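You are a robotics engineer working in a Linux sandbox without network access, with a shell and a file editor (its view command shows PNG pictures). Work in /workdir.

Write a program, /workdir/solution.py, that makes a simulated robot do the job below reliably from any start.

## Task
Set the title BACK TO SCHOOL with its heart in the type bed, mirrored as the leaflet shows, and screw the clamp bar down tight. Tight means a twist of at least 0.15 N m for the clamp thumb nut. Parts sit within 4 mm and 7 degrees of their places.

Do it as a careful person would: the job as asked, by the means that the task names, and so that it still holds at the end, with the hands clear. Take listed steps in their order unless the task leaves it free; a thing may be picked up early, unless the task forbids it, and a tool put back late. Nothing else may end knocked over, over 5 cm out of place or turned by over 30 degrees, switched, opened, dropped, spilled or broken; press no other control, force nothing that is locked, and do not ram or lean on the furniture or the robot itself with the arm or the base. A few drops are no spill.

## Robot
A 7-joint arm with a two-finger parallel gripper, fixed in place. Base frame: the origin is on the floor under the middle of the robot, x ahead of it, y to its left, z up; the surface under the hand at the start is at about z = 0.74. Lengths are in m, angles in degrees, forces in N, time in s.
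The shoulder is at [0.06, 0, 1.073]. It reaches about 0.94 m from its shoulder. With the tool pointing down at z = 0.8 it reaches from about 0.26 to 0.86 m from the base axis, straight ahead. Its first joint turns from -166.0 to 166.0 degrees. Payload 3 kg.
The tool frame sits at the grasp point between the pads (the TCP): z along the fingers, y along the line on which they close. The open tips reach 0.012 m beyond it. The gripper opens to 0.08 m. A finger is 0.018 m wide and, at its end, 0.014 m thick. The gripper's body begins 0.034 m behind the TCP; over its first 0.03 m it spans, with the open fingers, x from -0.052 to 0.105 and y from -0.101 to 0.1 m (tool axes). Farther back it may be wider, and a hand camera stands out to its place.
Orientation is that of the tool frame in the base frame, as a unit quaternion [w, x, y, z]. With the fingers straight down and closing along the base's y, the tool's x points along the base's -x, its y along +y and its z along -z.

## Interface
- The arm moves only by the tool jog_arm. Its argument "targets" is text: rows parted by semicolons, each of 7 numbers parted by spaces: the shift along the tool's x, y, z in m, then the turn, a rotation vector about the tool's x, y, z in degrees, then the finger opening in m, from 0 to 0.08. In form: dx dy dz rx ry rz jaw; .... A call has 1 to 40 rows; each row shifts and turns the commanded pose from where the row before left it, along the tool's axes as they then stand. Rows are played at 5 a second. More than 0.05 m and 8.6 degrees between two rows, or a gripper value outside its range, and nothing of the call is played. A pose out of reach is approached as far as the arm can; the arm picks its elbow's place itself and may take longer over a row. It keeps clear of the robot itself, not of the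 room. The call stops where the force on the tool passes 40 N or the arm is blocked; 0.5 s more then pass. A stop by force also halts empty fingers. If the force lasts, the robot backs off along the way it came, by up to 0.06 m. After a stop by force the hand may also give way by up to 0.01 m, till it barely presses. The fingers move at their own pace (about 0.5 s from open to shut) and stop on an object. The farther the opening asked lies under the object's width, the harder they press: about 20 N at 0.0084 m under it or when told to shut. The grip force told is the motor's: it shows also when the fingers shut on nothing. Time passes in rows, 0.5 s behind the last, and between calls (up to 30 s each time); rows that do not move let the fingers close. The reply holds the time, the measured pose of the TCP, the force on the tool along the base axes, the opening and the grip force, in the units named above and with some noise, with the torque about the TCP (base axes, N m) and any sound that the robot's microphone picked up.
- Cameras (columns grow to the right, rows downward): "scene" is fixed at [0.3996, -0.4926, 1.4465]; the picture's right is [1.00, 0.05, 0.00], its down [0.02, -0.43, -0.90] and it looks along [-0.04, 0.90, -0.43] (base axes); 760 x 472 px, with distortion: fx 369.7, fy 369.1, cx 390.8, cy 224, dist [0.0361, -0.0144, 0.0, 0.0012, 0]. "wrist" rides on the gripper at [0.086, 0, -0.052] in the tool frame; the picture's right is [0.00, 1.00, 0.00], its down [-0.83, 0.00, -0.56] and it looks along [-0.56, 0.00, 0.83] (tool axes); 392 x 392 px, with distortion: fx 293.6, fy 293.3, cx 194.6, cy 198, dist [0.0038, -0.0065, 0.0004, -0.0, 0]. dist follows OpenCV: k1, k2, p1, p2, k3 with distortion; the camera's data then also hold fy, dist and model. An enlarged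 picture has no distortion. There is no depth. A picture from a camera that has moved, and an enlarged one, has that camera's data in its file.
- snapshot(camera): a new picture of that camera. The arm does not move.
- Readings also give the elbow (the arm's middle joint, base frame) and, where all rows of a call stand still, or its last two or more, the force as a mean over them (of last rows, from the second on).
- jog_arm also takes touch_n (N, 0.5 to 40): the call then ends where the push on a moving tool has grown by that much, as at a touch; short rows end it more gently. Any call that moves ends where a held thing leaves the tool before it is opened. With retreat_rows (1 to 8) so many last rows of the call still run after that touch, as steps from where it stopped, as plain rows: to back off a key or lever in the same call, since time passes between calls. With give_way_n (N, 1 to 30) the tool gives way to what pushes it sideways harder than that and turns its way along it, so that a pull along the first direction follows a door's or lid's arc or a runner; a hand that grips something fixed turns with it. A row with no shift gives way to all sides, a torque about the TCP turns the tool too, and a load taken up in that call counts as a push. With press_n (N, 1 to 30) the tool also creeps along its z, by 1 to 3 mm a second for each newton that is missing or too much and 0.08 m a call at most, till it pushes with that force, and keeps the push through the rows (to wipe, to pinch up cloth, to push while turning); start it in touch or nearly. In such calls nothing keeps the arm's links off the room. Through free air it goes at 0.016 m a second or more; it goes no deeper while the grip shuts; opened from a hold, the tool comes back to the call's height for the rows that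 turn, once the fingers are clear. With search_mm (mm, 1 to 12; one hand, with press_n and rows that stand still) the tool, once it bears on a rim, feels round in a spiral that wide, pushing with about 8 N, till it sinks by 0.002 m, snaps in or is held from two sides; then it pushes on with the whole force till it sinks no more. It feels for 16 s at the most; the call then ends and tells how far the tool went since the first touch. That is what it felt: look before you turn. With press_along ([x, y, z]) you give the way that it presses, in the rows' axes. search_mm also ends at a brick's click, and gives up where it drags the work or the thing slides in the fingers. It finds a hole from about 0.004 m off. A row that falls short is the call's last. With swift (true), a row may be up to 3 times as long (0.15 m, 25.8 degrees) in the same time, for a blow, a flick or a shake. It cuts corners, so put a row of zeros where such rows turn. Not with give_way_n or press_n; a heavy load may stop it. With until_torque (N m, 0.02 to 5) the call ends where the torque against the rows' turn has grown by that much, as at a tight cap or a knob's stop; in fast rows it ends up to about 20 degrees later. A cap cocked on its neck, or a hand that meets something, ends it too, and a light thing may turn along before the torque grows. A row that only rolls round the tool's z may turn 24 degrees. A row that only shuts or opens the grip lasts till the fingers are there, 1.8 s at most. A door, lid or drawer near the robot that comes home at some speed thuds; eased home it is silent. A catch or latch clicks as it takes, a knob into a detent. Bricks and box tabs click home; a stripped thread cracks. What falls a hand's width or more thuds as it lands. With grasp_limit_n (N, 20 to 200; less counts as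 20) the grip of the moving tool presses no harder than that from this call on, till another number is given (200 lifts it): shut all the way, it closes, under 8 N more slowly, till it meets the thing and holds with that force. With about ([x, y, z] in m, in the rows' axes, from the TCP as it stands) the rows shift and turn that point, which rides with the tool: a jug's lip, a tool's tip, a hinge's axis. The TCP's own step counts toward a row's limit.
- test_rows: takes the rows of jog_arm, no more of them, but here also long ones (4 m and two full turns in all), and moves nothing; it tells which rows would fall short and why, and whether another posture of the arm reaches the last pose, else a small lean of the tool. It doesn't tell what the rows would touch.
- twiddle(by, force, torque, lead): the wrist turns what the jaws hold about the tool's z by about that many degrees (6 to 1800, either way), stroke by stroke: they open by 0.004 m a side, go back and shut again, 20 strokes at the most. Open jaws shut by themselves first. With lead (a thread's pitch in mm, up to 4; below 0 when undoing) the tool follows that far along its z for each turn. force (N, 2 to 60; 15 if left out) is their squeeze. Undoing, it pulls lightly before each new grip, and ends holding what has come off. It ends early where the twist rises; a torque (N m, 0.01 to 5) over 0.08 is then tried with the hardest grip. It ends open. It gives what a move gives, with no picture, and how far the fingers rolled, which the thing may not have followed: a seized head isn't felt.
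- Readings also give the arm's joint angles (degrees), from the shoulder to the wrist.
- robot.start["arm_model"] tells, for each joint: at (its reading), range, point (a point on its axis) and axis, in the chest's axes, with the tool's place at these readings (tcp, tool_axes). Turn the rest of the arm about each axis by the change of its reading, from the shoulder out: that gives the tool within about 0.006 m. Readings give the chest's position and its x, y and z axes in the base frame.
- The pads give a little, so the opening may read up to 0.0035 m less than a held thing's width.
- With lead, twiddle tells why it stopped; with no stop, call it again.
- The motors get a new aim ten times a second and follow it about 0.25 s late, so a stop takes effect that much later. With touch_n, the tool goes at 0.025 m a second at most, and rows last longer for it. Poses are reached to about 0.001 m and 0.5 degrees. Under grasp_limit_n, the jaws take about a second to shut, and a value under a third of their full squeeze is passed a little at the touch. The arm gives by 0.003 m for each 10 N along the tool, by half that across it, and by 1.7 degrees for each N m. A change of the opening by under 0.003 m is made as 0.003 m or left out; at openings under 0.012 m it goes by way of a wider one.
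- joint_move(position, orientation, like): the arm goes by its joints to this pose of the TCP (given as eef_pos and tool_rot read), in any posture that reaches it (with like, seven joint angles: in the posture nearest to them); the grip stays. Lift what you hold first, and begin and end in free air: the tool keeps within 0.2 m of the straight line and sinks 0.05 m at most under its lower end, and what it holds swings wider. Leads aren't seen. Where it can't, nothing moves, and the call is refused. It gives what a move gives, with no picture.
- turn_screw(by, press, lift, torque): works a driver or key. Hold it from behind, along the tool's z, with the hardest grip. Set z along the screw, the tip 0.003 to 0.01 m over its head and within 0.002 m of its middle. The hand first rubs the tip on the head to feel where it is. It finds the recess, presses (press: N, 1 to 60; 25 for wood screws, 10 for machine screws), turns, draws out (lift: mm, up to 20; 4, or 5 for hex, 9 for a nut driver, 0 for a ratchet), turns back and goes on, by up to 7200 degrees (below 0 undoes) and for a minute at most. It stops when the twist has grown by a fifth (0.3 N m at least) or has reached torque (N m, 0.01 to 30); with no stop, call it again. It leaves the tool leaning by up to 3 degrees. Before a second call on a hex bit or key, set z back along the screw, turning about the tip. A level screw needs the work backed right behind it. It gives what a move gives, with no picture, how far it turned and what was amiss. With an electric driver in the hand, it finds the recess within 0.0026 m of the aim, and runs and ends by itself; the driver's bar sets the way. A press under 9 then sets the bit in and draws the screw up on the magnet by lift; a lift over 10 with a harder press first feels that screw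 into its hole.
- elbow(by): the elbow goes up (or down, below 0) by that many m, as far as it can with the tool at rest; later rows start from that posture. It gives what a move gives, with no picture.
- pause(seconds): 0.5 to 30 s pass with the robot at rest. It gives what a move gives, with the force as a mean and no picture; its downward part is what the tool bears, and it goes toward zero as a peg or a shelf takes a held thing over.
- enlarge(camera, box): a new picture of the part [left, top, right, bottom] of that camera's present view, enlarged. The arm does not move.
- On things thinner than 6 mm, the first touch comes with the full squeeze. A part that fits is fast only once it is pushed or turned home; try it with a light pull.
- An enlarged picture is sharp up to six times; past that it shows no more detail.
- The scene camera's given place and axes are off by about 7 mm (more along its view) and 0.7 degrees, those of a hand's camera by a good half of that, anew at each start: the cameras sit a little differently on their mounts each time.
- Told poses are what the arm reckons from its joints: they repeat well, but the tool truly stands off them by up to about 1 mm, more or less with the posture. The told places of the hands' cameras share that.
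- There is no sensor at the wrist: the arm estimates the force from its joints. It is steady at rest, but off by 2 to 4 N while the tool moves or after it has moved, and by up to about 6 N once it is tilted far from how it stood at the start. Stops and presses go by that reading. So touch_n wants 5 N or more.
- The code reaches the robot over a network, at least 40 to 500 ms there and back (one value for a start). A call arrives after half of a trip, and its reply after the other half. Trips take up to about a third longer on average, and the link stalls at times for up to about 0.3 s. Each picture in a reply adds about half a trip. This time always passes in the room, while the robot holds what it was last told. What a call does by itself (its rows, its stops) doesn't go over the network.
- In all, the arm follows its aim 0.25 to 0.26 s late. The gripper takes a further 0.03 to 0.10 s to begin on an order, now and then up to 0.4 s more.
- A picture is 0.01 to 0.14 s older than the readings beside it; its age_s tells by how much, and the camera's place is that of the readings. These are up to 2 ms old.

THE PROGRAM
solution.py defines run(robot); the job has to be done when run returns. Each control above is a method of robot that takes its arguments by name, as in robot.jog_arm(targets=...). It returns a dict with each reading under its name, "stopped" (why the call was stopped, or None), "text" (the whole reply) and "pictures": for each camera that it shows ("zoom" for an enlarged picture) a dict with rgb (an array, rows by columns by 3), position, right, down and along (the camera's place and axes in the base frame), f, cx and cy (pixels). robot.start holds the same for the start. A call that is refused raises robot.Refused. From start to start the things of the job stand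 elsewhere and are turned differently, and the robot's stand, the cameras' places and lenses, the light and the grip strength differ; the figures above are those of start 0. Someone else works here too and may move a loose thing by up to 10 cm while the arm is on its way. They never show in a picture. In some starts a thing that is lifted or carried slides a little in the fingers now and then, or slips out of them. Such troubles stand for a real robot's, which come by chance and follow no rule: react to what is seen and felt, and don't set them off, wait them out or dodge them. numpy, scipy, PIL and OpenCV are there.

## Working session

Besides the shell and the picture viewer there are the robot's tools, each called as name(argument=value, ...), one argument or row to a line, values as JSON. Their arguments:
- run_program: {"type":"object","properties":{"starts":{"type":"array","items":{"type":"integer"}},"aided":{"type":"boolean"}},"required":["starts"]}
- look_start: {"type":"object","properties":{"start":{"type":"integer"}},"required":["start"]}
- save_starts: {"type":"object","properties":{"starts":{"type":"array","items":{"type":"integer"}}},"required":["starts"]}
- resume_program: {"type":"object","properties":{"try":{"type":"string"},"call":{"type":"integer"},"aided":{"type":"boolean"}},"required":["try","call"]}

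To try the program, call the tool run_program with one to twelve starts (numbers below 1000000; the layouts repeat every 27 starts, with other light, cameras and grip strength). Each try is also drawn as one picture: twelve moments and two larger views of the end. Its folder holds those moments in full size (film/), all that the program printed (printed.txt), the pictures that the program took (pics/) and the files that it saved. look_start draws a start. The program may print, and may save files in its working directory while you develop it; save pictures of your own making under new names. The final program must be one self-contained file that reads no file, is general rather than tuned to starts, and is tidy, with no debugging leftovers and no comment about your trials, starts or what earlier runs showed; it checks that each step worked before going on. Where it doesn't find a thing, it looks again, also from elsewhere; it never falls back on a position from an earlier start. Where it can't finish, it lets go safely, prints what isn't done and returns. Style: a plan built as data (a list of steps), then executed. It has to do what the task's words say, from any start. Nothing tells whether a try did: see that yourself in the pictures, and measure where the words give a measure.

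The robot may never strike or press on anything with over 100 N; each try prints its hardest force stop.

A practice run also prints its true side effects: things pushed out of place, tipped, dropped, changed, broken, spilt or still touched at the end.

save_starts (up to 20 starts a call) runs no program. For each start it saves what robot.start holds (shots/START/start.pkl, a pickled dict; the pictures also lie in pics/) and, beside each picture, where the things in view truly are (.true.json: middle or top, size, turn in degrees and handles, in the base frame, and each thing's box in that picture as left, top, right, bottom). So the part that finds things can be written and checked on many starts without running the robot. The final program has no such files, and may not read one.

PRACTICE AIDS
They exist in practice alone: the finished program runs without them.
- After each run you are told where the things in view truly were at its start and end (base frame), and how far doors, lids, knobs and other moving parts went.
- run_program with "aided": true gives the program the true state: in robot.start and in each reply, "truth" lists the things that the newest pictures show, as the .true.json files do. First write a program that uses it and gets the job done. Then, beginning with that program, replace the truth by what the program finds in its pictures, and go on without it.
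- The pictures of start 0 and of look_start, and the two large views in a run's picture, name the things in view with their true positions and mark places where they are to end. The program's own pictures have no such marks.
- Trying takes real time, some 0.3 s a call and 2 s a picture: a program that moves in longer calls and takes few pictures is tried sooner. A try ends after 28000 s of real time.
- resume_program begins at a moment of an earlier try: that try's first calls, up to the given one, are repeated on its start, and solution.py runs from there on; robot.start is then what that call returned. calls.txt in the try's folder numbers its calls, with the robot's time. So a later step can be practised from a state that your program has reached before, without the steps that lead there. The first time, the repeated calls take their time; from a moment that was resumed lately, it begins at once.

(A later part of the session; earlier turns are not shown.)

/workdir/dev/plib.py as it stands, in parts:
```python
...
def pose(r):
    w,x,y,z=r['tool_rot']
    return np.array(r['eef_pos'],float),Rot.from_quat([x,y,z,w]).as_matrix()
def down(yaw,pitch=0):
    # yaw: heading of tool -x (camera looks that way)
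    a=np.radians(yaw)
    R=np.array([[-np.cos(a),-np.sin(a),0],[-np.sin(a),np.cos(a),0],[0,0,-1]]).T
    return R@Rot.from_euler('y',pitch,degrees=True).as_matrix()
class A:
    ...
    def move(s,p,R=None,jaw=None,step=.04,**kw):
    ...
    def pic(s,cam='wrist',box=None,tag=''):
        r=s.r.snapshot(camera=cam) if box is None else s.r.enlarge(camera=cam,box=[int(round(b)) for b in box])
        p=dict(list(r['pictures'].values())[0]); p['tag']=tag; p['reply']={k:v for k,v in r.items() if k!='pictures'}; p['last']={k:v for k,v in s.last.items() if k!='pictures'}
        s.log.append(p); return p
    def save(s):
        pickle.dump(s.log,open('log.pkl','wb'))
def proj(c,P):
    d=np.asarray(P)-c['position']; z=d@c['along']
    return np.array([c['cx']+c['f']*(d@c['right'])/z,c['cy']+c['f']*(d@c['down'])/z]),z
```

```bash
cd /workdir; cut -c1-600 runs/005_start17/printed.txt; ls runs/005_start17 runs/005_start17/pics | grep -v json | tr '\n' ' '
```

```text
move 10 rows err [0.5 1.5 0.7] [0. 0. 0.] None 3.3 [] [-0.5, -0.2, -0.3] 0.0801 1.8s
clock: 3.3
eef_pos: [0.5755, -0.0485, 0.8917]
tool_rot: [0.0, 0.0, 1.0, 0.0]
ft_force: [-0.5, -0.2, -0.3]
ft_torque: [-0.16, -0.01, -0.12]
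opening: 0.0801
grip_force: 0.1
joint angles: [12.8, 11.9, -17.9, 133.8, 6.3, 35.0, -9.9]
elbow: [0.204, 0.0071, 1.3659]
joints allow a turn about the tool's z of: [160.0, -200.0]
chest position: [0.0, 0.0001, 1.0728]
chest axes: [[1.0, 0.0, 0.0], [0.0, 1.0, 0.0], [0.0, 0.0, 1.0]]
dict_keys(['stopped', 'text', 'clock', 'eef_pos', 'tool_rot', 'ft_force', 'ft_torque', 'opening', 'grip_force', 'joint angles', 'elbow', "joints allow a turn about the tool's z of", 'chest position', 'chest axes', 'truth', 'pictures'])
dict_keys(['stopped', 'text', 'taken', 'truth']) taken
dict_keys(['stopped', 'text', '2.00 times; it has an f, cx and cy of its own', 'truth']) (392, 392, 3) 586.6 193.1 200.0
(392, 392, 3) 292.7 194.5 198.2
(392, 392, 3) 293.2 194.5 191.9
move 1 rows err [0.3 0.2 0.5] [0. 0. 0.] None 5.6 [] [-0.3, 1.0, -1.3] 0.0297 0.9s
move 12 rows err [0.3 0.3 0.4] [-0.08  0.24  0.16] None 8.8 [] [-0.1, 0.0, 0.1] 0.0297 1.5s
move 1 rows err [-0.3  0.5  0.4] [-0.08  0.24  0.16] None 9.7 [] [-0.2, -0.1, 0.1] 0.0297 0.4s
move 1 rows err [0.2 0.1 0.4] [-0.08  0.24  0.16] None 10.5 [] [-0.1, 0.1, 0.2] 0.0297 0.4s
move 1 rows err [-0.4  0.2  0.3] [-0.08  0.24  0.16] None 11.2 [] [0.0, 0.2, 0.2] 0.0297 0.4s
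clock: 12.8
eef_pos: [0.5761, -0.0498, 0.8913]
tool_rot: [-0.002, -0.706, 0.708, -0.001]
ft_force: [-0.1, 0.2, 0.1]
mean force: [-0.04, 0.19, 0.17]
ft_torque: [-0.18, 0.03, 0.08]
opening: 0.0297
grip_force: 0.1
joint angles: [1.3, 11.5, -6.7, 133.7, 1.9, 35.0, -96.7]
elbow: [0.2039, -0.006, 1.3659]
chest position: [0.0, 0.0001, 1.0728]
chest axes: [[1.0, 0.0, 0.0], [0.0, 1.0, 0.0], [0.0, 0.0, 1.0]]
{'stopped': None, 'text': 'would fall short: row 1, 2 (row 1: joint 7 at its end (1 is at the shoulder); short by 0.0 m and 39.0 degrees; another posture of the arm reaches the last pose)', 'would fall short': 'row 1, 2 (row 1: joint 7 at its end (1 is at the shoulder); short by 0.0 m and 39.0 degrees; another posture of the arm reaches the last pose)', 'truth': [{'name': 'steel type bed', 'centre': [0.575, -0.05, 0.761], 'size': [0.25, 0.092, 0.03], 'yaw': -90.0, 'tilt': 0, 'foot_top_z': [0.746, 0.776]}, {'name': 'letter b type block', 'centre': [0.689, 0.118, 0.758], 'size': [0.016, 0.03, 0.
runs/005_start17: calls.txt film film.png log.pkl pics printed.txt solution.py  runs/005_start17/pics: 000_scene.png 000_wrist.png 002_wrist.png 003_zoom.png 004_zoom.png 005_zoom.png 006_zoom.png 009_wrist.png 010_zoom.png 012_wrist.png 013_zoom.png 
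```

```bash
cd /workdir && cat > dev/grid.py <<'E'
import sys,cv2,numpy as np,glob
def grid(ims,cols=4,size=None):
    if size: ims=[cv2.resize(i,(int(i.shape[1]*size/i.shape[0]),size),interpolation=cv2.INTER_AREA if size<i.shape[0] else cv2.INTER_CUBIC) for i in ims]
    rows=[]
    for k in range(0,len(ims),cols):
        r=ims[k:k+cols]; h=max(i.shape[0] for i in r)
        rows.append(np.hstack([np.pad(i,((0,h-i.shape[0]+2),(0,2),(0,0))) for i in r]))
    w=max(r.shape[1] for r in rows)
    return np.vstack([np.pad(r,((0,0),(0,w-r.shape[1]),(0,0))) for r in rows])
if __name__=='__main__':
    d,cols,size=sys.argv[1],int(sys.argv[2]),int(sys.argv[3])
    d=glob.glob(f'runs/{d}*')[0]
    fs=[glob.glob(f'{d}/pics/{int(n):03d}_*.png')[-1] for n in sys.argv[4:]] or sorted(glob.glob(f'{d}/pics/*.png'))[2:]
    ims=[]
    for f in fs:
        i=cv2.imread(f); cv2.putText(i,f.split('/')[-1].split('_')[0],(3,14),0,.5,(0,255,255),1); ims.append(i)
    cv2.imwrite('v/a.png',grid(ims,cols,size or None))
E
python3 dev/grid.py 005 4 0 2 3 9 10 6 13
```

```text
(no output)
```

View /workdir/v/a.png

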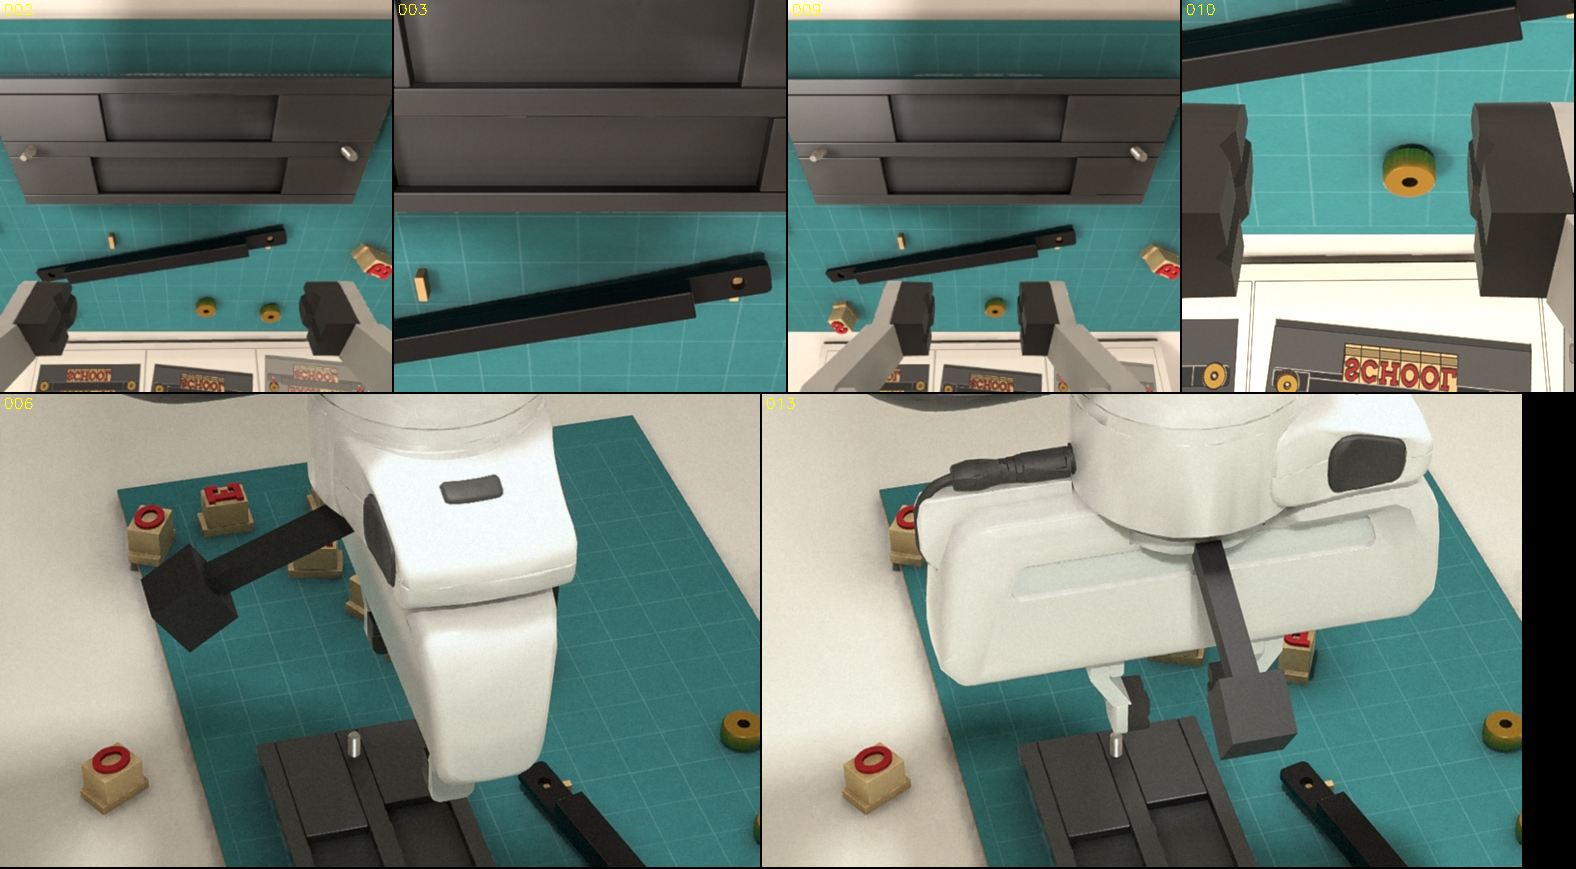

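```bash
cd /workdir && cat >> dev/plib.py <<'E'
CAMP=np.array([.0863,0,-.052]); CAMA=np.array([-.5625,0,.8268]); CAMD=np.array([-.8268,0,-.5625])
def view(a,P,dist,yaw,obl,**kw):
    R=down(yaw,34.2-obl)
    p=np.array(P)-R@(CAMP+CAMA*dist)
    a.move(p,R,**kw); a.last=a.r.pause(seconds=.5)
def zoom(a,P,size,tag=''):
    p,R=pose(a.last)
    c=dict(position=p+R@CAMP,along=R@CAMA,down=R@CAMD,right=R[:,1],f=293.6,cx=195,cy=197)
    u,z=proj(c,P); h=max(33,min(196,size/2*293.6/z))
    u=np.clip(u,h,392-h)
    return a.pic(box=[u[0]-h,u[1]-h,u[0]+h,u[1]+h],tag=tag)
E
cat > dev/p2.py <<'E'
def run(robot):
    a=A(robot)
    T={t['name']:np.array(t['centre']) for t in robot.start['truth']}
    c=T['steel type bed']
    a.move([.42,0,.95],down(0,20))
    for jaw in (.08,.05,.024,.0):
        a.move(a.p,jaw=jaw); a.last=robot.pause(seconds=.5)
        p,R=pose(a.last)
        a.pic(box=[0,0,392,392],tag='fing')
        for s in (-1,1): zoom(a,p+R@[0,s*(jaw/2+.008),-.002],.04,'fing')
    a.move(a.p,jaw=.08)
    for yaw,obl in ((0,0),(0,40),(90,40),(-90,40),(180,30)):
        if yaw==180: view(a,c,.25,45,30)
        if yaw==-90: view(a,c,.25,0,30)
        view(a,c,.22,yaw,obl)
        a.pic(box=[0,0,392,392],tag='bed')
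        for dy in (-.105,-.06,.06,.105):
            for dx in (-.022,.022):
                zoom(a,c+[dx,dy,0],.06,'bed')
    view(a,c,.25,45,30)
    h=T['letter h type block']
    for yaw,obl in ((-8,0),(-8,52),(82,52),(172,45),(82,10),(-53,45),(-98,52)):
        view(a,h,.19,yaw,obl); zoom(a,h,.042,'h')
    a.save()
E
cat dev/plib.py dev/p2.py > solution.py
```

```text
(no output)
```

run_program(
  starts=[17],
  aided=true,
)

```text
start 17: the program ran to its end; ended at 78 s after 104 calls; force stops 0; side effects: none; picture: runs/006_start17/film.png
truly, at the start (base frame, m): steel type bed middle [0.575, -0.05, 0.761], turned -90.0 degrees; letter b type block middle [0.689, 0.118, 0.758], turned -25.0 degrees; letter a type block middle [0.641, -0.455, 0.75], turned -79.0 degrees; letter c type block middle [0.653, -0.242, 0.758], turned -173.0 degrees; letter k type block middle [0.596, 0.228, 0.758], turned -105.0 degrees; heart type block middle [0.506, -0.268, 0.758], turned -84.0 degrees; letter t type block middle [0.483, -0.402, 0.754], turned 30.0 degrees; letter o type block middle [0.51, 0.267, 0.758], turned -29.0 degrees; letter s type block middle [0.775, -0.197, 0.758], turned 104.0 degrees; letter c type block middle [0.62, 0.187, 0.758], turned 121.0 degrees; letter h type block middle [0.56, -0.212, 0.758], turned 82.0 degrees; letter o type block middle [0.457, 0.082, 0.752], turned -60.0 degrees; letter o type block middle [0.434, -0.153, 0.752], turned -4.0 degrees; letter l type block middle [0.63, 0.142, 0.758], turned 67.0 degrees; black clamp bar middle [0.689, -0.083, 0.756], turned 104.0 degrees; clamp thumb nut middle [0.774, 0.036, 0.751], turned 144.0 degrees
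truly, at the end (base frame, m): steel type bed middle [0.575, -0.05, 0.761], turned -90.0 degrees; letter a type block middle [0.641, -0.455, 0.75], turned -79.0 degrees; letter c type block middle [0.653, -0.242, 0.758], turned -173.0 degrees; heart type block middle [0.506, -0.268, 0.758], turned -84.0 degrees; letter t type block middle [0.483, -0.402, 0.754], turned 30.0 degrees; letter s type block middle [0.775, -0.197, 0.758], turned 104.0 degrees; letter h type block middle [0.56, -0.212, 0.758], turned 82.0 degrees; letter o type block middle [0.457, 0.082, 0.752], turned -60.0 degrees; letter o type block middle [0.434, -0.153, 0.752], turned -4.0 degrees; black clamp bar middle [0.689, -0.083, 0.756], turned 104.0 degrees; clamp thumb nut middle [0.774, 0.036, 0.751], turned 144.0 degrees; clamp thumb nut middle [0.764, -0.034, 0.751], turned 122.0 degrees; teal project board middle [0.66, -0.05, 0.746], turned -90.0 degrees; title stamp leaflet middle [0.94, -0.036, 0.873], turned -89.0 degrees
move 7 rows err [-0.3  1.1  0.4] [-0.04  0.04  0.23] None 2.7 [] [1.1, 0.1, 0.3] 0.0801 1.3s
move 1 rows err [-0.5 -0.1  0.2] [-0.04  0.04  0.23] None 4.2 [] [0.9, -0.1, 0.2] 0.0801 0.7s
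move 1 rows err [-0.5 -0.   0.1] [-0.04  0.04  0.23] None 6.5 [] [0.9, -0.1, 0.2] 0.0501 0.5s
move 1 rows err [-0.5 -0.   0.1] [-0.04  0.04  0.23] None 8.8 [] [0.9, 0.0, 0.1] 0.0241 0.5s
move 1 rows err [-0.5 -0.   0.1] [-0.04  0.04  0.23] None 11.1 [] [1.0, -0.1, 0.2] 0.0 0.5s
move 1 rows err [-0.5 -0.   0.1] [-0.04  0.04  0.23] None 13.6 [] [1.1, -0.1, 0.2] 0.0798 0.6s
move 6 rows err [0.06 0.3  0.62] [-0.03  0.1   0.11] None 15.4 [] [0.8, 0.4, -0.1] 0.0798 0.9s
move 6 rows err [-0.21  0.3   0.35] [ 0.35 -0.27  0.1 ] None 19.1 [] [0.2, 0.8, -0.1] 0.0798 0.9s
move 12 rows err [-0.2   0.59 -0.05] [-0.33 -0.03 -0.06] None 23.9 [] [0.3, 1.2, -0.6] 0.0798 1.6s
move 12 rows err [-0.85  0.5   0.24] [-0.13  0.04  0.45] None 28.8 [] [0.4, 0.3, 0.4] 0.0798 1.5s
move 12 rows err [-0.1   0.21 -0.15] [0.09 0.04 0.16] None 32.8 [] [-0.2, 0.1, -0.9] 0.0798 1.6s
move 17 rows err [-0.    0.8  -0.26] [-0.3   0.14 -0.19] None 38.7 [] [1.2, 1.0, -0.1] 0.0798 2.0s
move 17 rows err [ 0.36  0.2  -0.29] [ 0.   -0.19 -0.11] None 43.7 [] [0.3, 0.4, 0.0] 0.0798 2.0s
move 17 rows err [-0.    0.4  -0.56] [-0.46  0.2   0.17] None 49.5 [] [0.6, -0.1, -0.5] 0.0798 2.0s
move 8 rows err [ 0.16  0.35 -0.28] [-0.41  0.22  0.04] None 52.8 [] [1.8, -0.5, 0.4] 0.0798 1.2s
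move 7 rows err [-0.69  0.7  -0.17] [-0.11 -0.08 -0.08] None 56.0 [] [0.0, -0.2, -0.2] 0.0798 1.1s
move 12 rows err [-0.4   0.41 -0.77] [-0.35 -0.05  0.02] None 60.1 [] [1.0, 0.8, 0.9] 0.0798 1.6s
move 12 rows err [-0.31  1.05 -0.78] [ 0.13  0.08 -0.41] None 64.2 [] [-0.4, 0.1, -0.3] 0.0798 1.7s
move 12 rows err [-0.88  1.22 -0.19] [ 0.21 -0.16  0.  ] None 68.4 [] [0.2, -0.7, 0.2] 0.0798 1.7s
move 18 rows err [-0.69  0.73 -0.68] [-0.14  0.23 -0.01] None 73.8 [] [0.5, -0.8, 0.1] 0.0798 2.3s
move 6 rows err [-0.4   1.29  0.13] [-0.06  0.19  0.22] None 76.7 [] [0.0, -1.2, -0.6] 0.0798 0.9s
```

```bash
cd /workdir && cat > dev/show.py <<'E'
import sys,pickle,glob,cv2,numpy as np
sys.path.insert(0,'dev')
from grid import grid
L=pickle.load(open(glob.glob(f'runs/{sys.argv[1]}*')[0]+'/log.pkl','rb'))
out=sys.argv[2]; cols=int(sys.argv[3]); size=int(sys.argv[4]); gam=float(sys.argv[5])
ims=[]
for i,p in enumerate(L):
    if p['tag'] in sys.argv[6:] or str(i) in sys.argv[6:]:
        im=(255*(p['rgb'][:,:,::-1]/255.)**gam).astype(np.uint8).copy()
        cv2.putText(im,f"{i} {p['tag']}",(3,14),0,.5,(0,255,255),1); ims.append(im)
cv2.imwrite(f'v/{out}.png',grid(ims,cols,size or None))
E
python3 dev/show.py 006 a 4 0 .7 h 1 2 7 8 10; python3 dev/show.py 006 b 4 0 .6 13 15 16 22 24 25 31 33 34 35 37 38
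```

```text
(no output)
```

View /workdir/v/a.png

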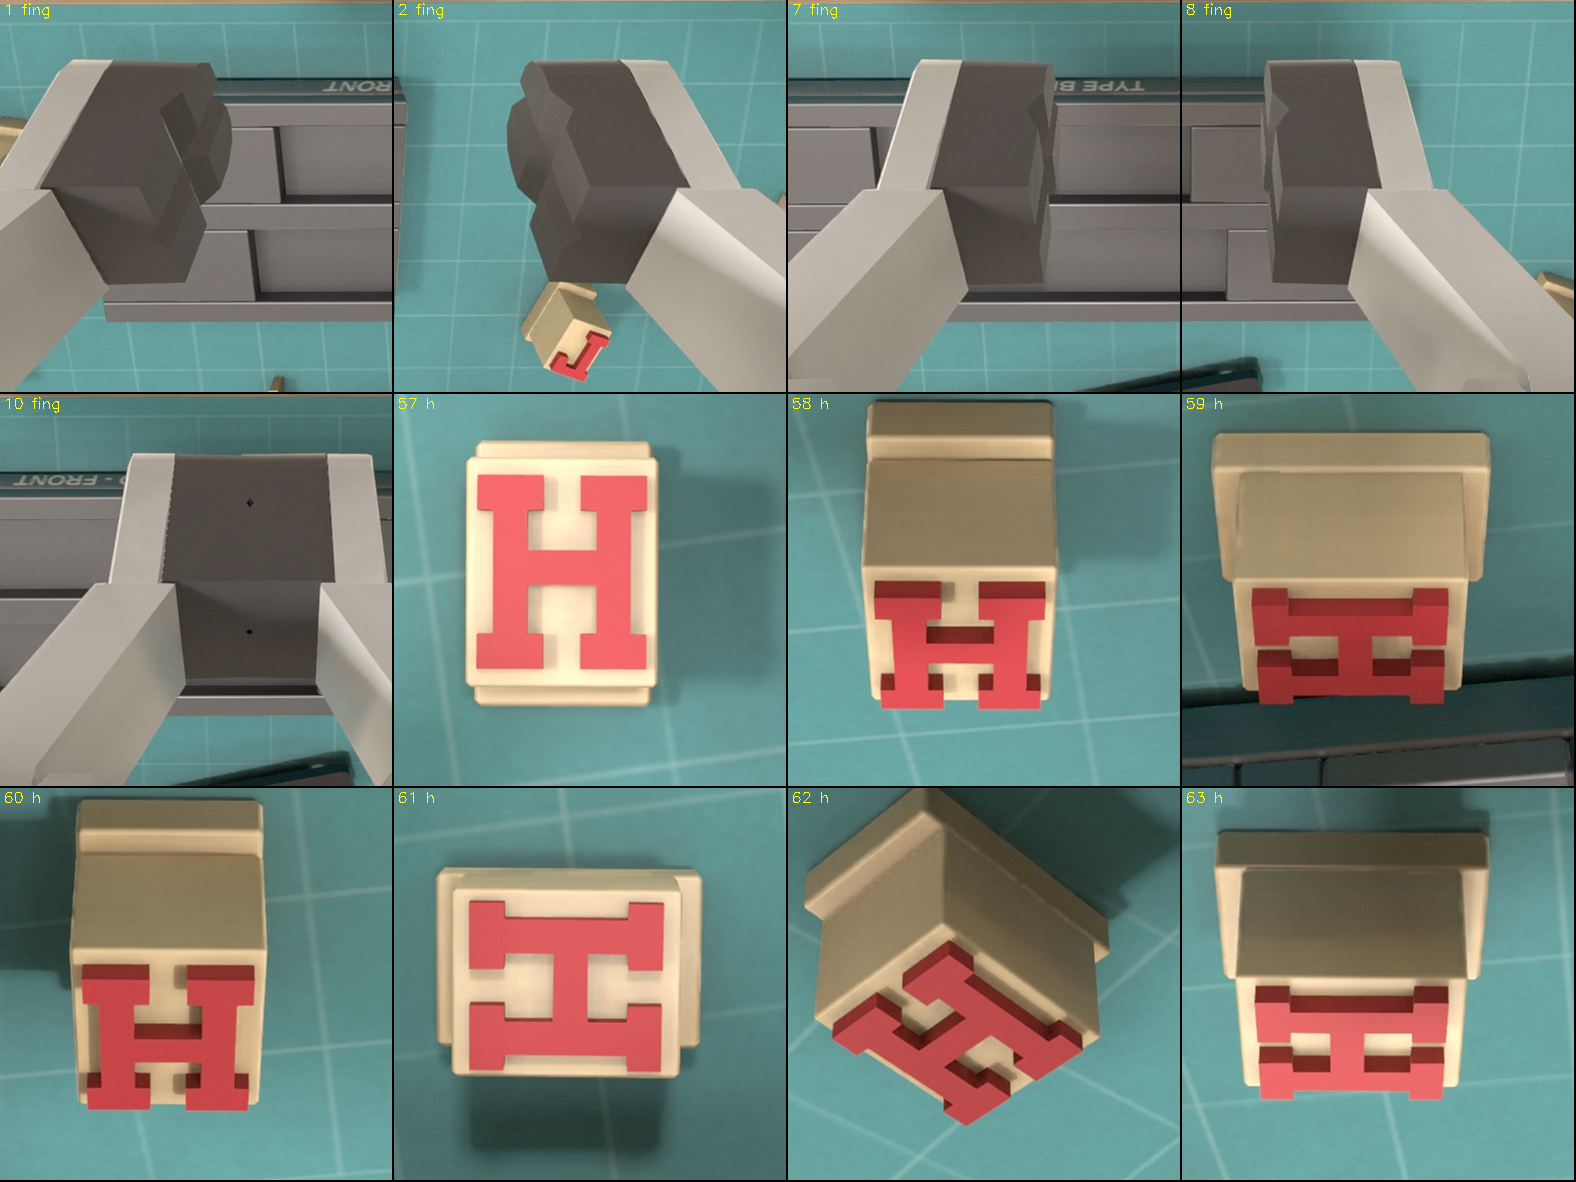

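View /workdir/v/b.png

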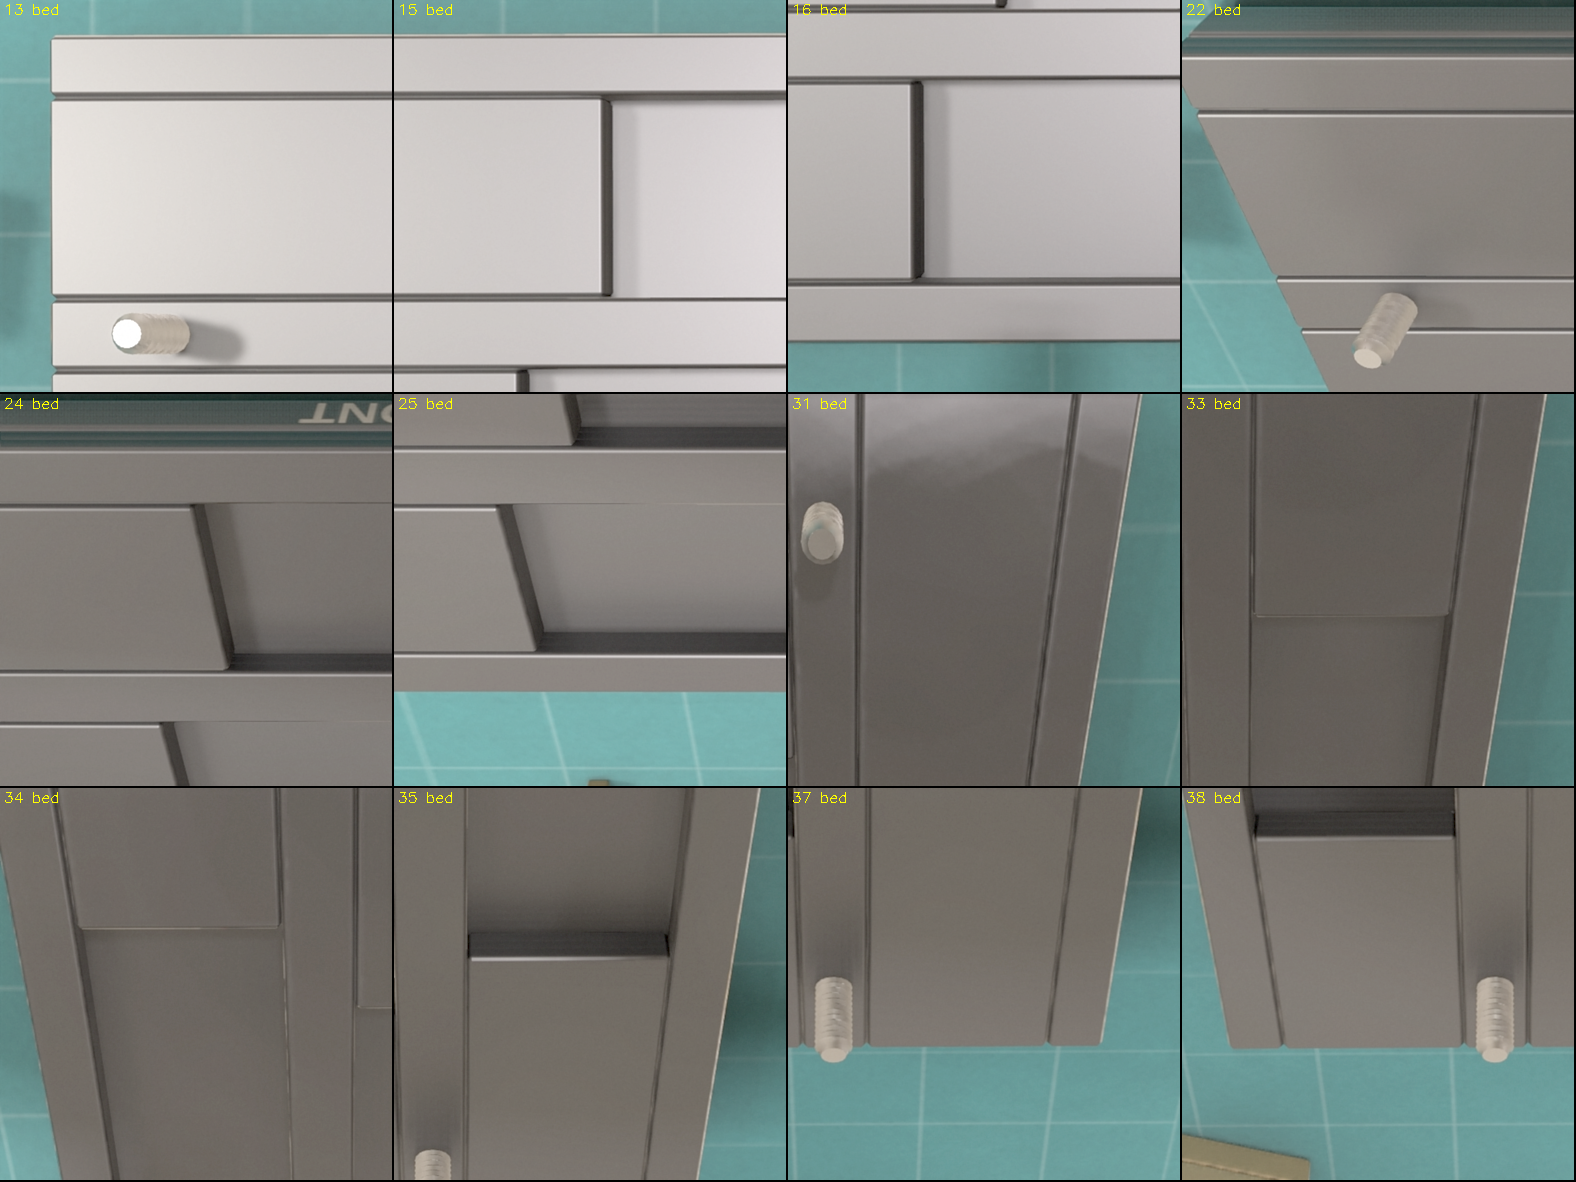

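```bash
cd /workdir
cat > dev/c1.py <<'E'
import sys; sys.path.insert(0,'dev')
from plib import *
import glob,json
L=pickle.load(open('runs/006_start17/log.pkl','rb'))
def T_of(p):
    R=np.array([p['right'],p['down'],p['along']]).T; u,_,v=np.linalg.svd(R); T=np.eye(4); T[:3,:3]=u@v; T[:3,3]=p['position']; return T
Ms=[]
for p in L:
    t,R=pose(p['last']); T=np.eye(4); T[:3,:3]=R; T[:3,3]=t
    Ms.append(np.linalg.inv(T)@T_of(p))
for s in range(30):
    st=pickle.load(open(f'shots/{s}/start.pkl','rb')); t,R=pose(st); T=np.eye(4); T[:3,:3]=R; T[:3,3]=t
    w=st['pictures']['wrist']
    Ms.append(np.linalg.inv(T)@T_of(w))
    if s<4: print(w['f'],w['fy'],w['cx'],w['cy'],w['dist'])
Ms=np.array(Ms); np.set_printoptions(precision=5,suppress=True)
print(Ms[:len(L)].mean(0),Ms[len(L):].mean(0),Ms.std(0))
# repeatability at rest
for i in range(12,21): print(L[i]['position'],L[i]['along'],L[i]['right'],L[i]['f'],L[i]['cx'],L[i]['cy'])
# pixel convention
for i0 in (12,21,30):
  full=L[i0]
  for i in range(i0+1,i0+9,2):
    z=L[i]; k=full['f']/z['f']
    M=np.array([[k,0,full['cx']-k*z['cx']],[0,k,full['cy']-k*z['cy']]])
    a=cv2.warpAffine(full['rgb'].mean(2).astype('f4'),M,(392,392),flags=cv2.WARP_INVERSE_MAP|cv2.INTER_CUBIC,borderMode=cv2.BORDER_REPLICATE)
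    b=cv2.GaussianBlur(z['rgb'].mean(2).astype('f4'),(0,0),.7/k)
    W=np.eye(2,3,dtype='f4'); cc,W=cv2.findTransformECC(a,b,W,cv2.MOTION_TRANSLATION)
    print(i,round(cc,3),W[:,2]*k/(1-k))
for s in range(27):
    for c in('wrist','scene'):
        for o in json.load(open(f'shots/{s}/pics/000_{c}.true.json'))['things']:
            if 'type' not in o['name'] and 'clamp' not in o['name'] and s<12: print(s,{k:v for k,v in o.items() if k!='box'})
E
python3 dev/c1.py
```

```text
293.6 293.3 194.6 198.0 [ 0.0038 -0.0065  0.0004 -0.      0.    ]
293.6 293.3 194.6 198.0 [ 0.0038 -0.0065  0.0004 -0.      0.    ]
293.6 293.3 194.6 198.0 [ 0.0038 -0.0065  0.0004 -0.      0.    ]
293.6 293.3 194.6 198.0 [ 0.0038 -0.0065  0.0004 -0.      0.    ]
[[-0.00132 -0.82674 -0.56259  0.08629]
 [ 1.      -0.00107 -0.00078 -0.00009]
 [ 0.00004 -0.56259  0.82674 -0.05193]
 [ 0.       0.       0.       1.     ]] [[-0.00006 -0.82679 -0.5625   0.08635]
 [ 1.      -0.00015  0.00011 -0.     ]
 [-0.00017 -0.5625   0.82679 -0.05192]
 [ 0.       0.       0.       1.     ]] [[0.00088 0.00044 0.00064 0.00033]
 [0.      0.00087 0.00083 0.00037]
 [0.00082 0.00064 0.00044 0.00013]
 [0.      0.      0.      0.     ]]
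[ 0.575  -0.0495  0.9812] [ 0.0022 -0.0035 -1.    ] [ 0.0032  1.     -0.0035] 292.7 194.5 198.2
[ 0.575  -0.0495  0.9813] [ 0.0022 -0.0035 -1.    ] [ 0.0032  1.     -0.0035] 1436.6 878.8 347.7
[ 0.575  -0.0495  0.9813] [ 0.0022 -0.0035 -1.    ] [ 0.0032  1.     -0.0035] 1436.6 876.3 58.9
[ 0.575  -0.0495  0.9813] [ 0.0023 -0.0035 -1.    ] [ 0.0032  1.     -0.0035] 1436.6 585.3 347.7
[ 0.575  -0.0495  0.9813] [ 0.0023 -0.0035 -1.    ] [ 0.0032  1.     -0.0035] 1436.6 585.3 58.9
[ 0.575  -0.0495  0.9813] [ 0.0023 -0.0035 -1.    ] [ 0.0032  1.     -0.0035] 1436.6 -197.3 347.7
[ 0.575  -0.0495  0.9813] [ 0.0023 -0.0035 -1.    ] [ 0.0032  1.     -0.0035] 1436.6 -197.3 58.9
[ 0.575  -0.0495  0.9813] [ 0.0023 -0.0035 -1.    ] [ 0.0032  1.     -0.0035] 1436.6 -490.9 347.7
[ 0.575  -0.0495  0.9813] [ 0.0023 -0.0035 -1.    ] [ 0.0032  1.     -0.0035] 1438.1 -491.4 63.8
13 0.985 [0.47023 0.52848]
15 0.97 [0.32825 0.54893]
17 0.974 [-0.09649  0.57312]
19 0.952 [0.32095 0.55799]
22 0.963 [0.35608 0.63012]
24 0.953 [0.02313 0.56229]
26 0.962 [0.48873 0.50155]
28 0.989 [0.28352 0.52667]
31 0.976 [0.30474 0.02166]
33 0.888 [0.32934 0.20231]
35 0.94 [0.28121 0.78951]
37 0.984 [0.3248  0.43807]
```

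```bash
cd /workdir && cat > dev/c2.py <<'E'
exec(open('dev/c1.py').read().split("Ms=np.array")[0])
np.set_printoptions(precision=2,suppress=True,linewidth=150)
M0=np.array([[0,-.8268,-.5625],[1,0,0],[0,-.5625,.8268]])
for i in [0,3,6,9,12,21,30,39,48,57,58,59,60,61,62,63]+list(range(64,74)):
    print(i,Ms[i][:3,3]*1000,Rot.from_matrix(Ms[i][:3,:3]@M0.T).as_rotvec(degrees=True),L[i]['last']['joint angles'] if i<64 else '')
E
python3 dev/c2.py | tail -26
```

```text
0 [ 86.01  -0.4  -51.98] [ 0.04 -0.06  0.05] [18.0, -10.8, -18.0, 147.1, -3.4, 63.2, 3.1]
3 [ 86.01  -0.4  -51.98] [ 0.04 -0.06  0.05] [18.0, -10.8, -18.0, 147.1, -3.4, 63.2, 3.1]
6 [ 86.01  -0.3  -51.98] [ 0.04 -0.06  0.05] [18.0, -10.8, -18.0, 147.1, -3.4, 63.2, 3.1]
9 [ 86.01  -0.4  -51.98] [ 0.04 -0.06  0.05] [18.0, -10.8, -18.0, 147.1, -3.4, 63.2, 3.1]
12 [ 86.25   0.12 -52.  ] [-0.01  0.02  0.12] [11.7, 36.8, -19.2, 93.0, 7.2, 86.1, -10.0]
21 [ 85.87   0.04 -51.82] [0.01 0.01 0.04] [16.1, 4.3, -21.7, 147.7, 4.7, 22.6, -9.6]
30 [ 86.34  -0.52 -51.82] [0.01 0.04 0.11] [-0.5, 13.6, -11.3, 131.2, 13.6, 37.6, -112.4]
39 [ 86.53   0.46 -51.94] [ 0.01 -0.06  0.09] [28.1, 13.0, -26.5, 134.4, 0.1, 34.2, 92.1]
48 [ 86.85  -0.17 -51.95] [-0.07  0.03  0.08] [-3.6, 13.7, -1.6, 131.3, 1.4, 31.0, -186.2]
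57 [ 85.9    0.06 -52.16] [-0.03 -0.04  0.07] [-0.9, 45.0, -24.1, 86.5, 8.4, 85.3, -18.9]
58 [ 85.62   0.09 -51.77] [-0.01 -0.05  0.01] [-14.2, 13.3, -4.2, 145.4, 47.4, 5.7, -56.9]
59 [ 86.54  -0.53 -51.76] [ 0.07  0.03 -0.04] [-31.1, 24.5, -0.5, 119.2, 23.0, 46.2, -130.9]
60 [ 87.07  -0.1  -51.99] [-0.08  0.07 -0.02] [-29.4, 28.0, 8.5, 111.7, -8.1, 51.4, -188.0]
61 [ 86.31  -0.94 -51.8 ] [0.03 0.06 0.04] [5.4, 19.1, -22.0, 131.0, -32.7, 32.1, -69.6]
62 [ 86.06   0.48 -52.08] [ 0.07 -0.11  0.09] [13.6, 15.8, -31.4, 141.8, 7.0, 16.1, 30.3]
63 [ 86.43   0.6  -51.98] [-0.   -0.03  0.08] [38.1, 29.0, -50.2, 132.4, 9.1, 28.2, 81.7]
64 [ 85.9   -0.27 -52.1 ] [ 0.02  0.02 -0.09] 
65 [ 86.11   0.39 -51.75] [ 0.04 -0.07  0.02] 
66 [ 86.     0.64 -51.7 ] [-0.08 -0.   -0.02] 
67 [ 87.    0.3 -52.1] [-0.07 -0.03  0.04] 
68 [ 86.6  -0.3 -51.7] [-0.12 -0.05 -0.04] 
69 [ 85.9   0.2 -51.9] [-0.1   0.05  0.04] 
70 [ 86.3   0.3 -51.9] [0.05 0.02 0.01] 
71 [ 86.1  -0.4 -51.8] [0.08 0.05 0.02] 
72 [ 86.8    0.5  -51.97] [-0.09  0.04  0.01] 
73 [ 86.1  -0.3 -52. ] [-0.09 -0.08  0.  ] 
```

```bash
cd /workdir && cat > dev/p3.py <<'E'
def run(robot):
    a=A(robot)
    TT=robot.start['truth']
    T={t['name']:np.array(t['centre']) for t in TT}
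    a.move([.42,0,.95],down(0,20))
    for jaw in (.08,.05,.024,.0):
        a.move(a.p,jaw=jaw); a.last=robot.pause(seconds=.5)
        p,R=pose(a.last)
        for s in (-1,1): zoom(a,p+R@[0,s*(jaw/2+.008),-.002],.04,'fing')
    a.move(a.p,jaw=.08)
    for t in TT:
        c=np.array(t['centre'])
        if 'block' in t['name'] and t['tilt']==0:
            b=np.degrees(np.arctan2(c[1],c[0]-.06))
            view(a,c,.2,b,max(0,(np.hypot(c[0]-.06,c[1])-.6)*120)); a.pic(box=[0,0,392,392],tag='wide'); zoom(a,c+[0,0,.01],.036,'glyph')['truth']=t
    c=T['black clamp bar']; y=np.radians([t for t in TT if 'bar' in t['name']][0]['yaw']); e=np.array([np.cos(y),np.sin(y),0])
    for yaw,obl in((0,5),(0,50),(80,45)):
        view(a,c+e*.1,.2,yaw,obl); a.pic(box=[0,0,392,392],tag='wide'); zoom(a,c+e*.1,.055,'bar')
    c=T['clamp thumb nut']
    for yaw,obl in((0,10),(0,52)):
        view(a,c,.2,yaw,obl); a.pic(box=[0,0,392,392],tag='wide'); zoom(a,c,.03,'nut')
    a.save()
    a.move([.55,0,.85],down(80),.03)
    def show(tag):
        r=robot.pause(seconds=.5); p,R=pose(r)
        print('   ',tag,np.round((p-a.p)*1000,2),np.round(Rot.from_matrix(R@a.R.T).as_rotvec(degrees=True),2),r['joint angles'])
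    show('0');show('0')
    for d in [[.0003,0,0]]*8+[[0,-.0002,0]]*8+[[0,0,.003],[0,0,-.003]]*3+[[0,0,.02],[0,0,-.02]]*2+[[.003,0,0],[-.003,0,0]]*2:
        a.move(a.p+d); show(d)
    for d in [[0,0,.2]]*6+[[.2,0,0]]*6+[[0,0,2],[0,0,-2],[0,2,0],[0,-2,0]]:
        a.move(a.p,Rot.from_rotvec(d,degrees=True).as_matrix()@a.R); show(d)
E
cat dev/plib.py dev/p3.py > solution.py
```

```text
(no output)
```

run_program(
  starts=[6],
  aided=true,
)

```text
start 6: the program ran to its end; ended at 210 s after 185 calls; force stops 0; side effects: none; picture: runs/007_start6/film.png
truly, at the start (base frame, m): steel type bed middle [0.513, -0.086, 0.759], turned 20.0 degrees; letter b type block middle [0.621, 0.086, 0.758], turned -64.0 degrees; letter a type block middle [0.397, -0.381, 0.752], turned 105.0 degrees; letter c type block middle [0.765, -0.032, 0.758], turned 117.0 degrees; letter k type block middle [0.505, 0.25, 0.758], turned -25.0 degrees; heart type block middle [0.505, -0.362, 0.758], turned 97.0 degrees; letter t type block middle [0.628, -0.424, 0.758], turned -177.0 degrees; letter o type block middle [0.573, 0.081, 0.758], turned -127.0 degrees; letter s type block middle [0.707, 0.046, 0.758], turned -74.0 degrees; letter c type block middle [0.524, 0.066, 0.758], turned 121.0 degrees; letter h type block middle [0.606, -0.266, 0.758], turned -69.0 degrees; letter o type block middle [0.552, 0.216, 0.758], turned 149.0 degrees; letter o type block middle [0.676, -0.348, 0.758], turned -11.0 degrees; letter l type block middle [0.742, -0.11, 0.758], turned 138.0 degrees; black clamp bar middle [0.67, -0.05, 0.759], turned -90.0 degrees; clamp thumb nut middle [0.706, 0.158, 0.751], turned 8.0 degrees
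truly, at the end (base frame, m): steel type bed middle [0.513, -0.086, 0.759], turned 20.0 degrees; letter b type block middle [0.621, 0.086, 0.758], turned -64.0 degrees; letter a type block middle [0.397, -0.381, 0.752], turned 105.0 degrees; letter c type block middle [0.765, -0.032, 0.758], turned 117.0 degrees; letter k type block middle [0.505, 0.25, 0.758], turned -25.0 degrees; letter o type block middle [0.573, 0.081, 0.758], turned -127.0 degrees; letter s type block middle [0.707, 0.046, 0.758], turned -74.0 degrees; letter c type block middle [0.524, 0.066, 0.758], turned 121.0 degrees; letter o type block middle [0.552, 0.216, 0.758], turned 149.0 degrees; letter l type block middle [0.742, -0.11, 0.758], turned 138.0 degrees; black clamp bar middle [0.67, -0.05, 0.759], turned -90.0 degrees; clamp thumb nut middle [0.706, 0.158, 0.751], turned 8.0 degrees; clamp thumb nut middle [0.612, 0.028, 0.751], turned 146.0 degrees; teal project board middle [0.66, -0.05, 0.746], turned -90.0 degrees; letter e type block middle [0.555, 0.279, 0.758], turned -90.0 degrees; letter n type block middle [0.62, 0.279, 0.758], turned -90.0 degrees
  1.1 -0.9] [0.1  0.24 0.21] None 181.8 [] [-0.3, 0.5, -0.2] 0.0301 0.5s
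    [0, 0, 0.2] [ 0.5  1.1 -0.9] [-0.25 -0.06 -0.21] [-11.5, 14.2, 10.8, 138.9, -6.1, 27.3, -76.3]
move 1 rows err [ 0.5  1.1 -0.9] [ 0.1   0.24 -0.08] None 184.0 [] [-0.1, 0.3, 0.2] 0.0301 0.5s
    [0, 0, 0.2] [ 0.5  1.1 -0.8] [-0.09 -0.07  0.08] [-11.6, 14.2, 10.9, 138.9, -6.1, 27.3, -76.8]
move 1 rows err [ 0.5  1.1 -0.9] [0.09 0.07 0.12] None 186.2 [] [-0.1, 0.3, 0.1] 0.0301 0.6s
    [0, 0, 0.2] [ 0.5  1.1 -0.9] [-0.09 -0.07 -0.12] [-11.6, 14.2, 10.9, 138.9, -6.1, 27.3, -76.8]
move 1 rows err [ 0.5  1.1 -0.9] [0.12 0.27 0.12] None 188.4 [] [0.0, 0.3, 0.2] 0.0301 0.6s
    [0.2, 0, 0] [ 0.5  1.1 -0.9] [-0.29 -0.07 -0.12] [-11.6, 14.2, 10.9, 138.9, -6.1, 27.3, -76.8]
move 1 rows err [ 0.5  1.2 -0.8] [ 0.11 -0.01 -0.04] None 190.6 [] [0.3, 0.5, 0.4] 0.0301 0.7s
    [0.2, 0, 0] [ 0.6  1.2 -0.8] [-0.08 -0.03  0.04] [-12.0, 14.2, 11.2, 138.9, -5.4, 27.2, -77.5]
move 1 rows err [ 0.6  1.2 -0.8] [ 0.07  0.27 -0.04] None 192.8 [] [0.5, 0.1, 0.4] 0.0301 0.5s
    [0.2, 0, 0] [ 0.6  1.2 -0.8] [-0.28 -0.03  0.04] [-12.0, 14.2, 11.2, 138.9, -5.4, 27.2, -77.5]
move 1 rows err [ 0.6  1.3 -0.8] [ 0.13 -0.1  -0.04] None 195.1 [] [-0.3, 0.6, 0.0] 0.0301 0.6s
    [0.2, 0, 0] [ 0.6  0.9 -0.7] [ 0.01 -0.06  0.04] [-12.4, 14.2, 11.5, 138.9, -4.5, 27.1, -78.4]
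move 1 rows err [ 0.6  0.9 -0.7] [ 0.09  0.18 -0.04] None 197.3 [] [-0.4, 0.9, 0.2] 0.0301 0.5s
    [0.2, 0, 0] [ 0.6  0.9 -0.7] [-0.19 -0.06  0.04] [-12.4, 14.2, 11.5, 138.9, -4.5, 27.1, -78.4]
move 1 rows err [ 0.6  0.9 -0.7] [ 0.12  0.38 -0.04] None 199.5 [] [-0.4, 0.9, 0.2] 0.0301 0.8s
    [0.2, 0, 0] [ 0.6  0.9 -0.7] [-0.39 -0.06  0.04] [-12.4, 14.2, 11.5, 138.9, -4.5, 27.1, -78.4]
move 1 rows err [ 0.5  1.1 -0.7] [-0.03  0.22  0.1 ] None 201.7 [] [-0.3, 1.4, -0.2] 0.0301 0.8s
    [0, 0, 2] [ 0.6  1.  -0.6] [-0.22  0.06 -0.17] [-12.9, 14.2, 12.0, 138.8, -4.2, 27.5, -80.5]
move 1 rows err [ 0.5  1.1 -0.7] [ 0.02  0.14 -0.29] None 203.8 [] [-0.5, 1.2, -0.2] 0.0301 0.5s
    [0, 0, -2] [ 0.6  1.  -0.7] [-0.14 -0.    0.29] [-12.6, 14.2, 11.8, 138.8, -4.1, 27.4, -79.1]
move 1 rows err [ 0.5  1.1 -0.7] [ 0.38 -0.03 -0.39] None 206.0 [] [0.1, 0.8, -0.2] 0.0301 0.6s
    [0, 2, 0] [ 0.6  1.1 -0.6] [-0.01 -0.39  0.38] [-12.7, 14.6, 11.9, 137.7, -3.8, 29.8, -79.4]
move 1 rows err [ 0.4  1.  -0.4] [ 0.25 -0.12  0.12] None 208.2 [] [-0.5, 1.0, -0.2] 0.0301 0.7s
    [0, -2, 0] [ 0.2  1.1 -0.6] [ 0.09 -0.1  -0.12] [-12.9, 14.1, 11.9, 139.0, -3.5, 27.1, -79.3]
```

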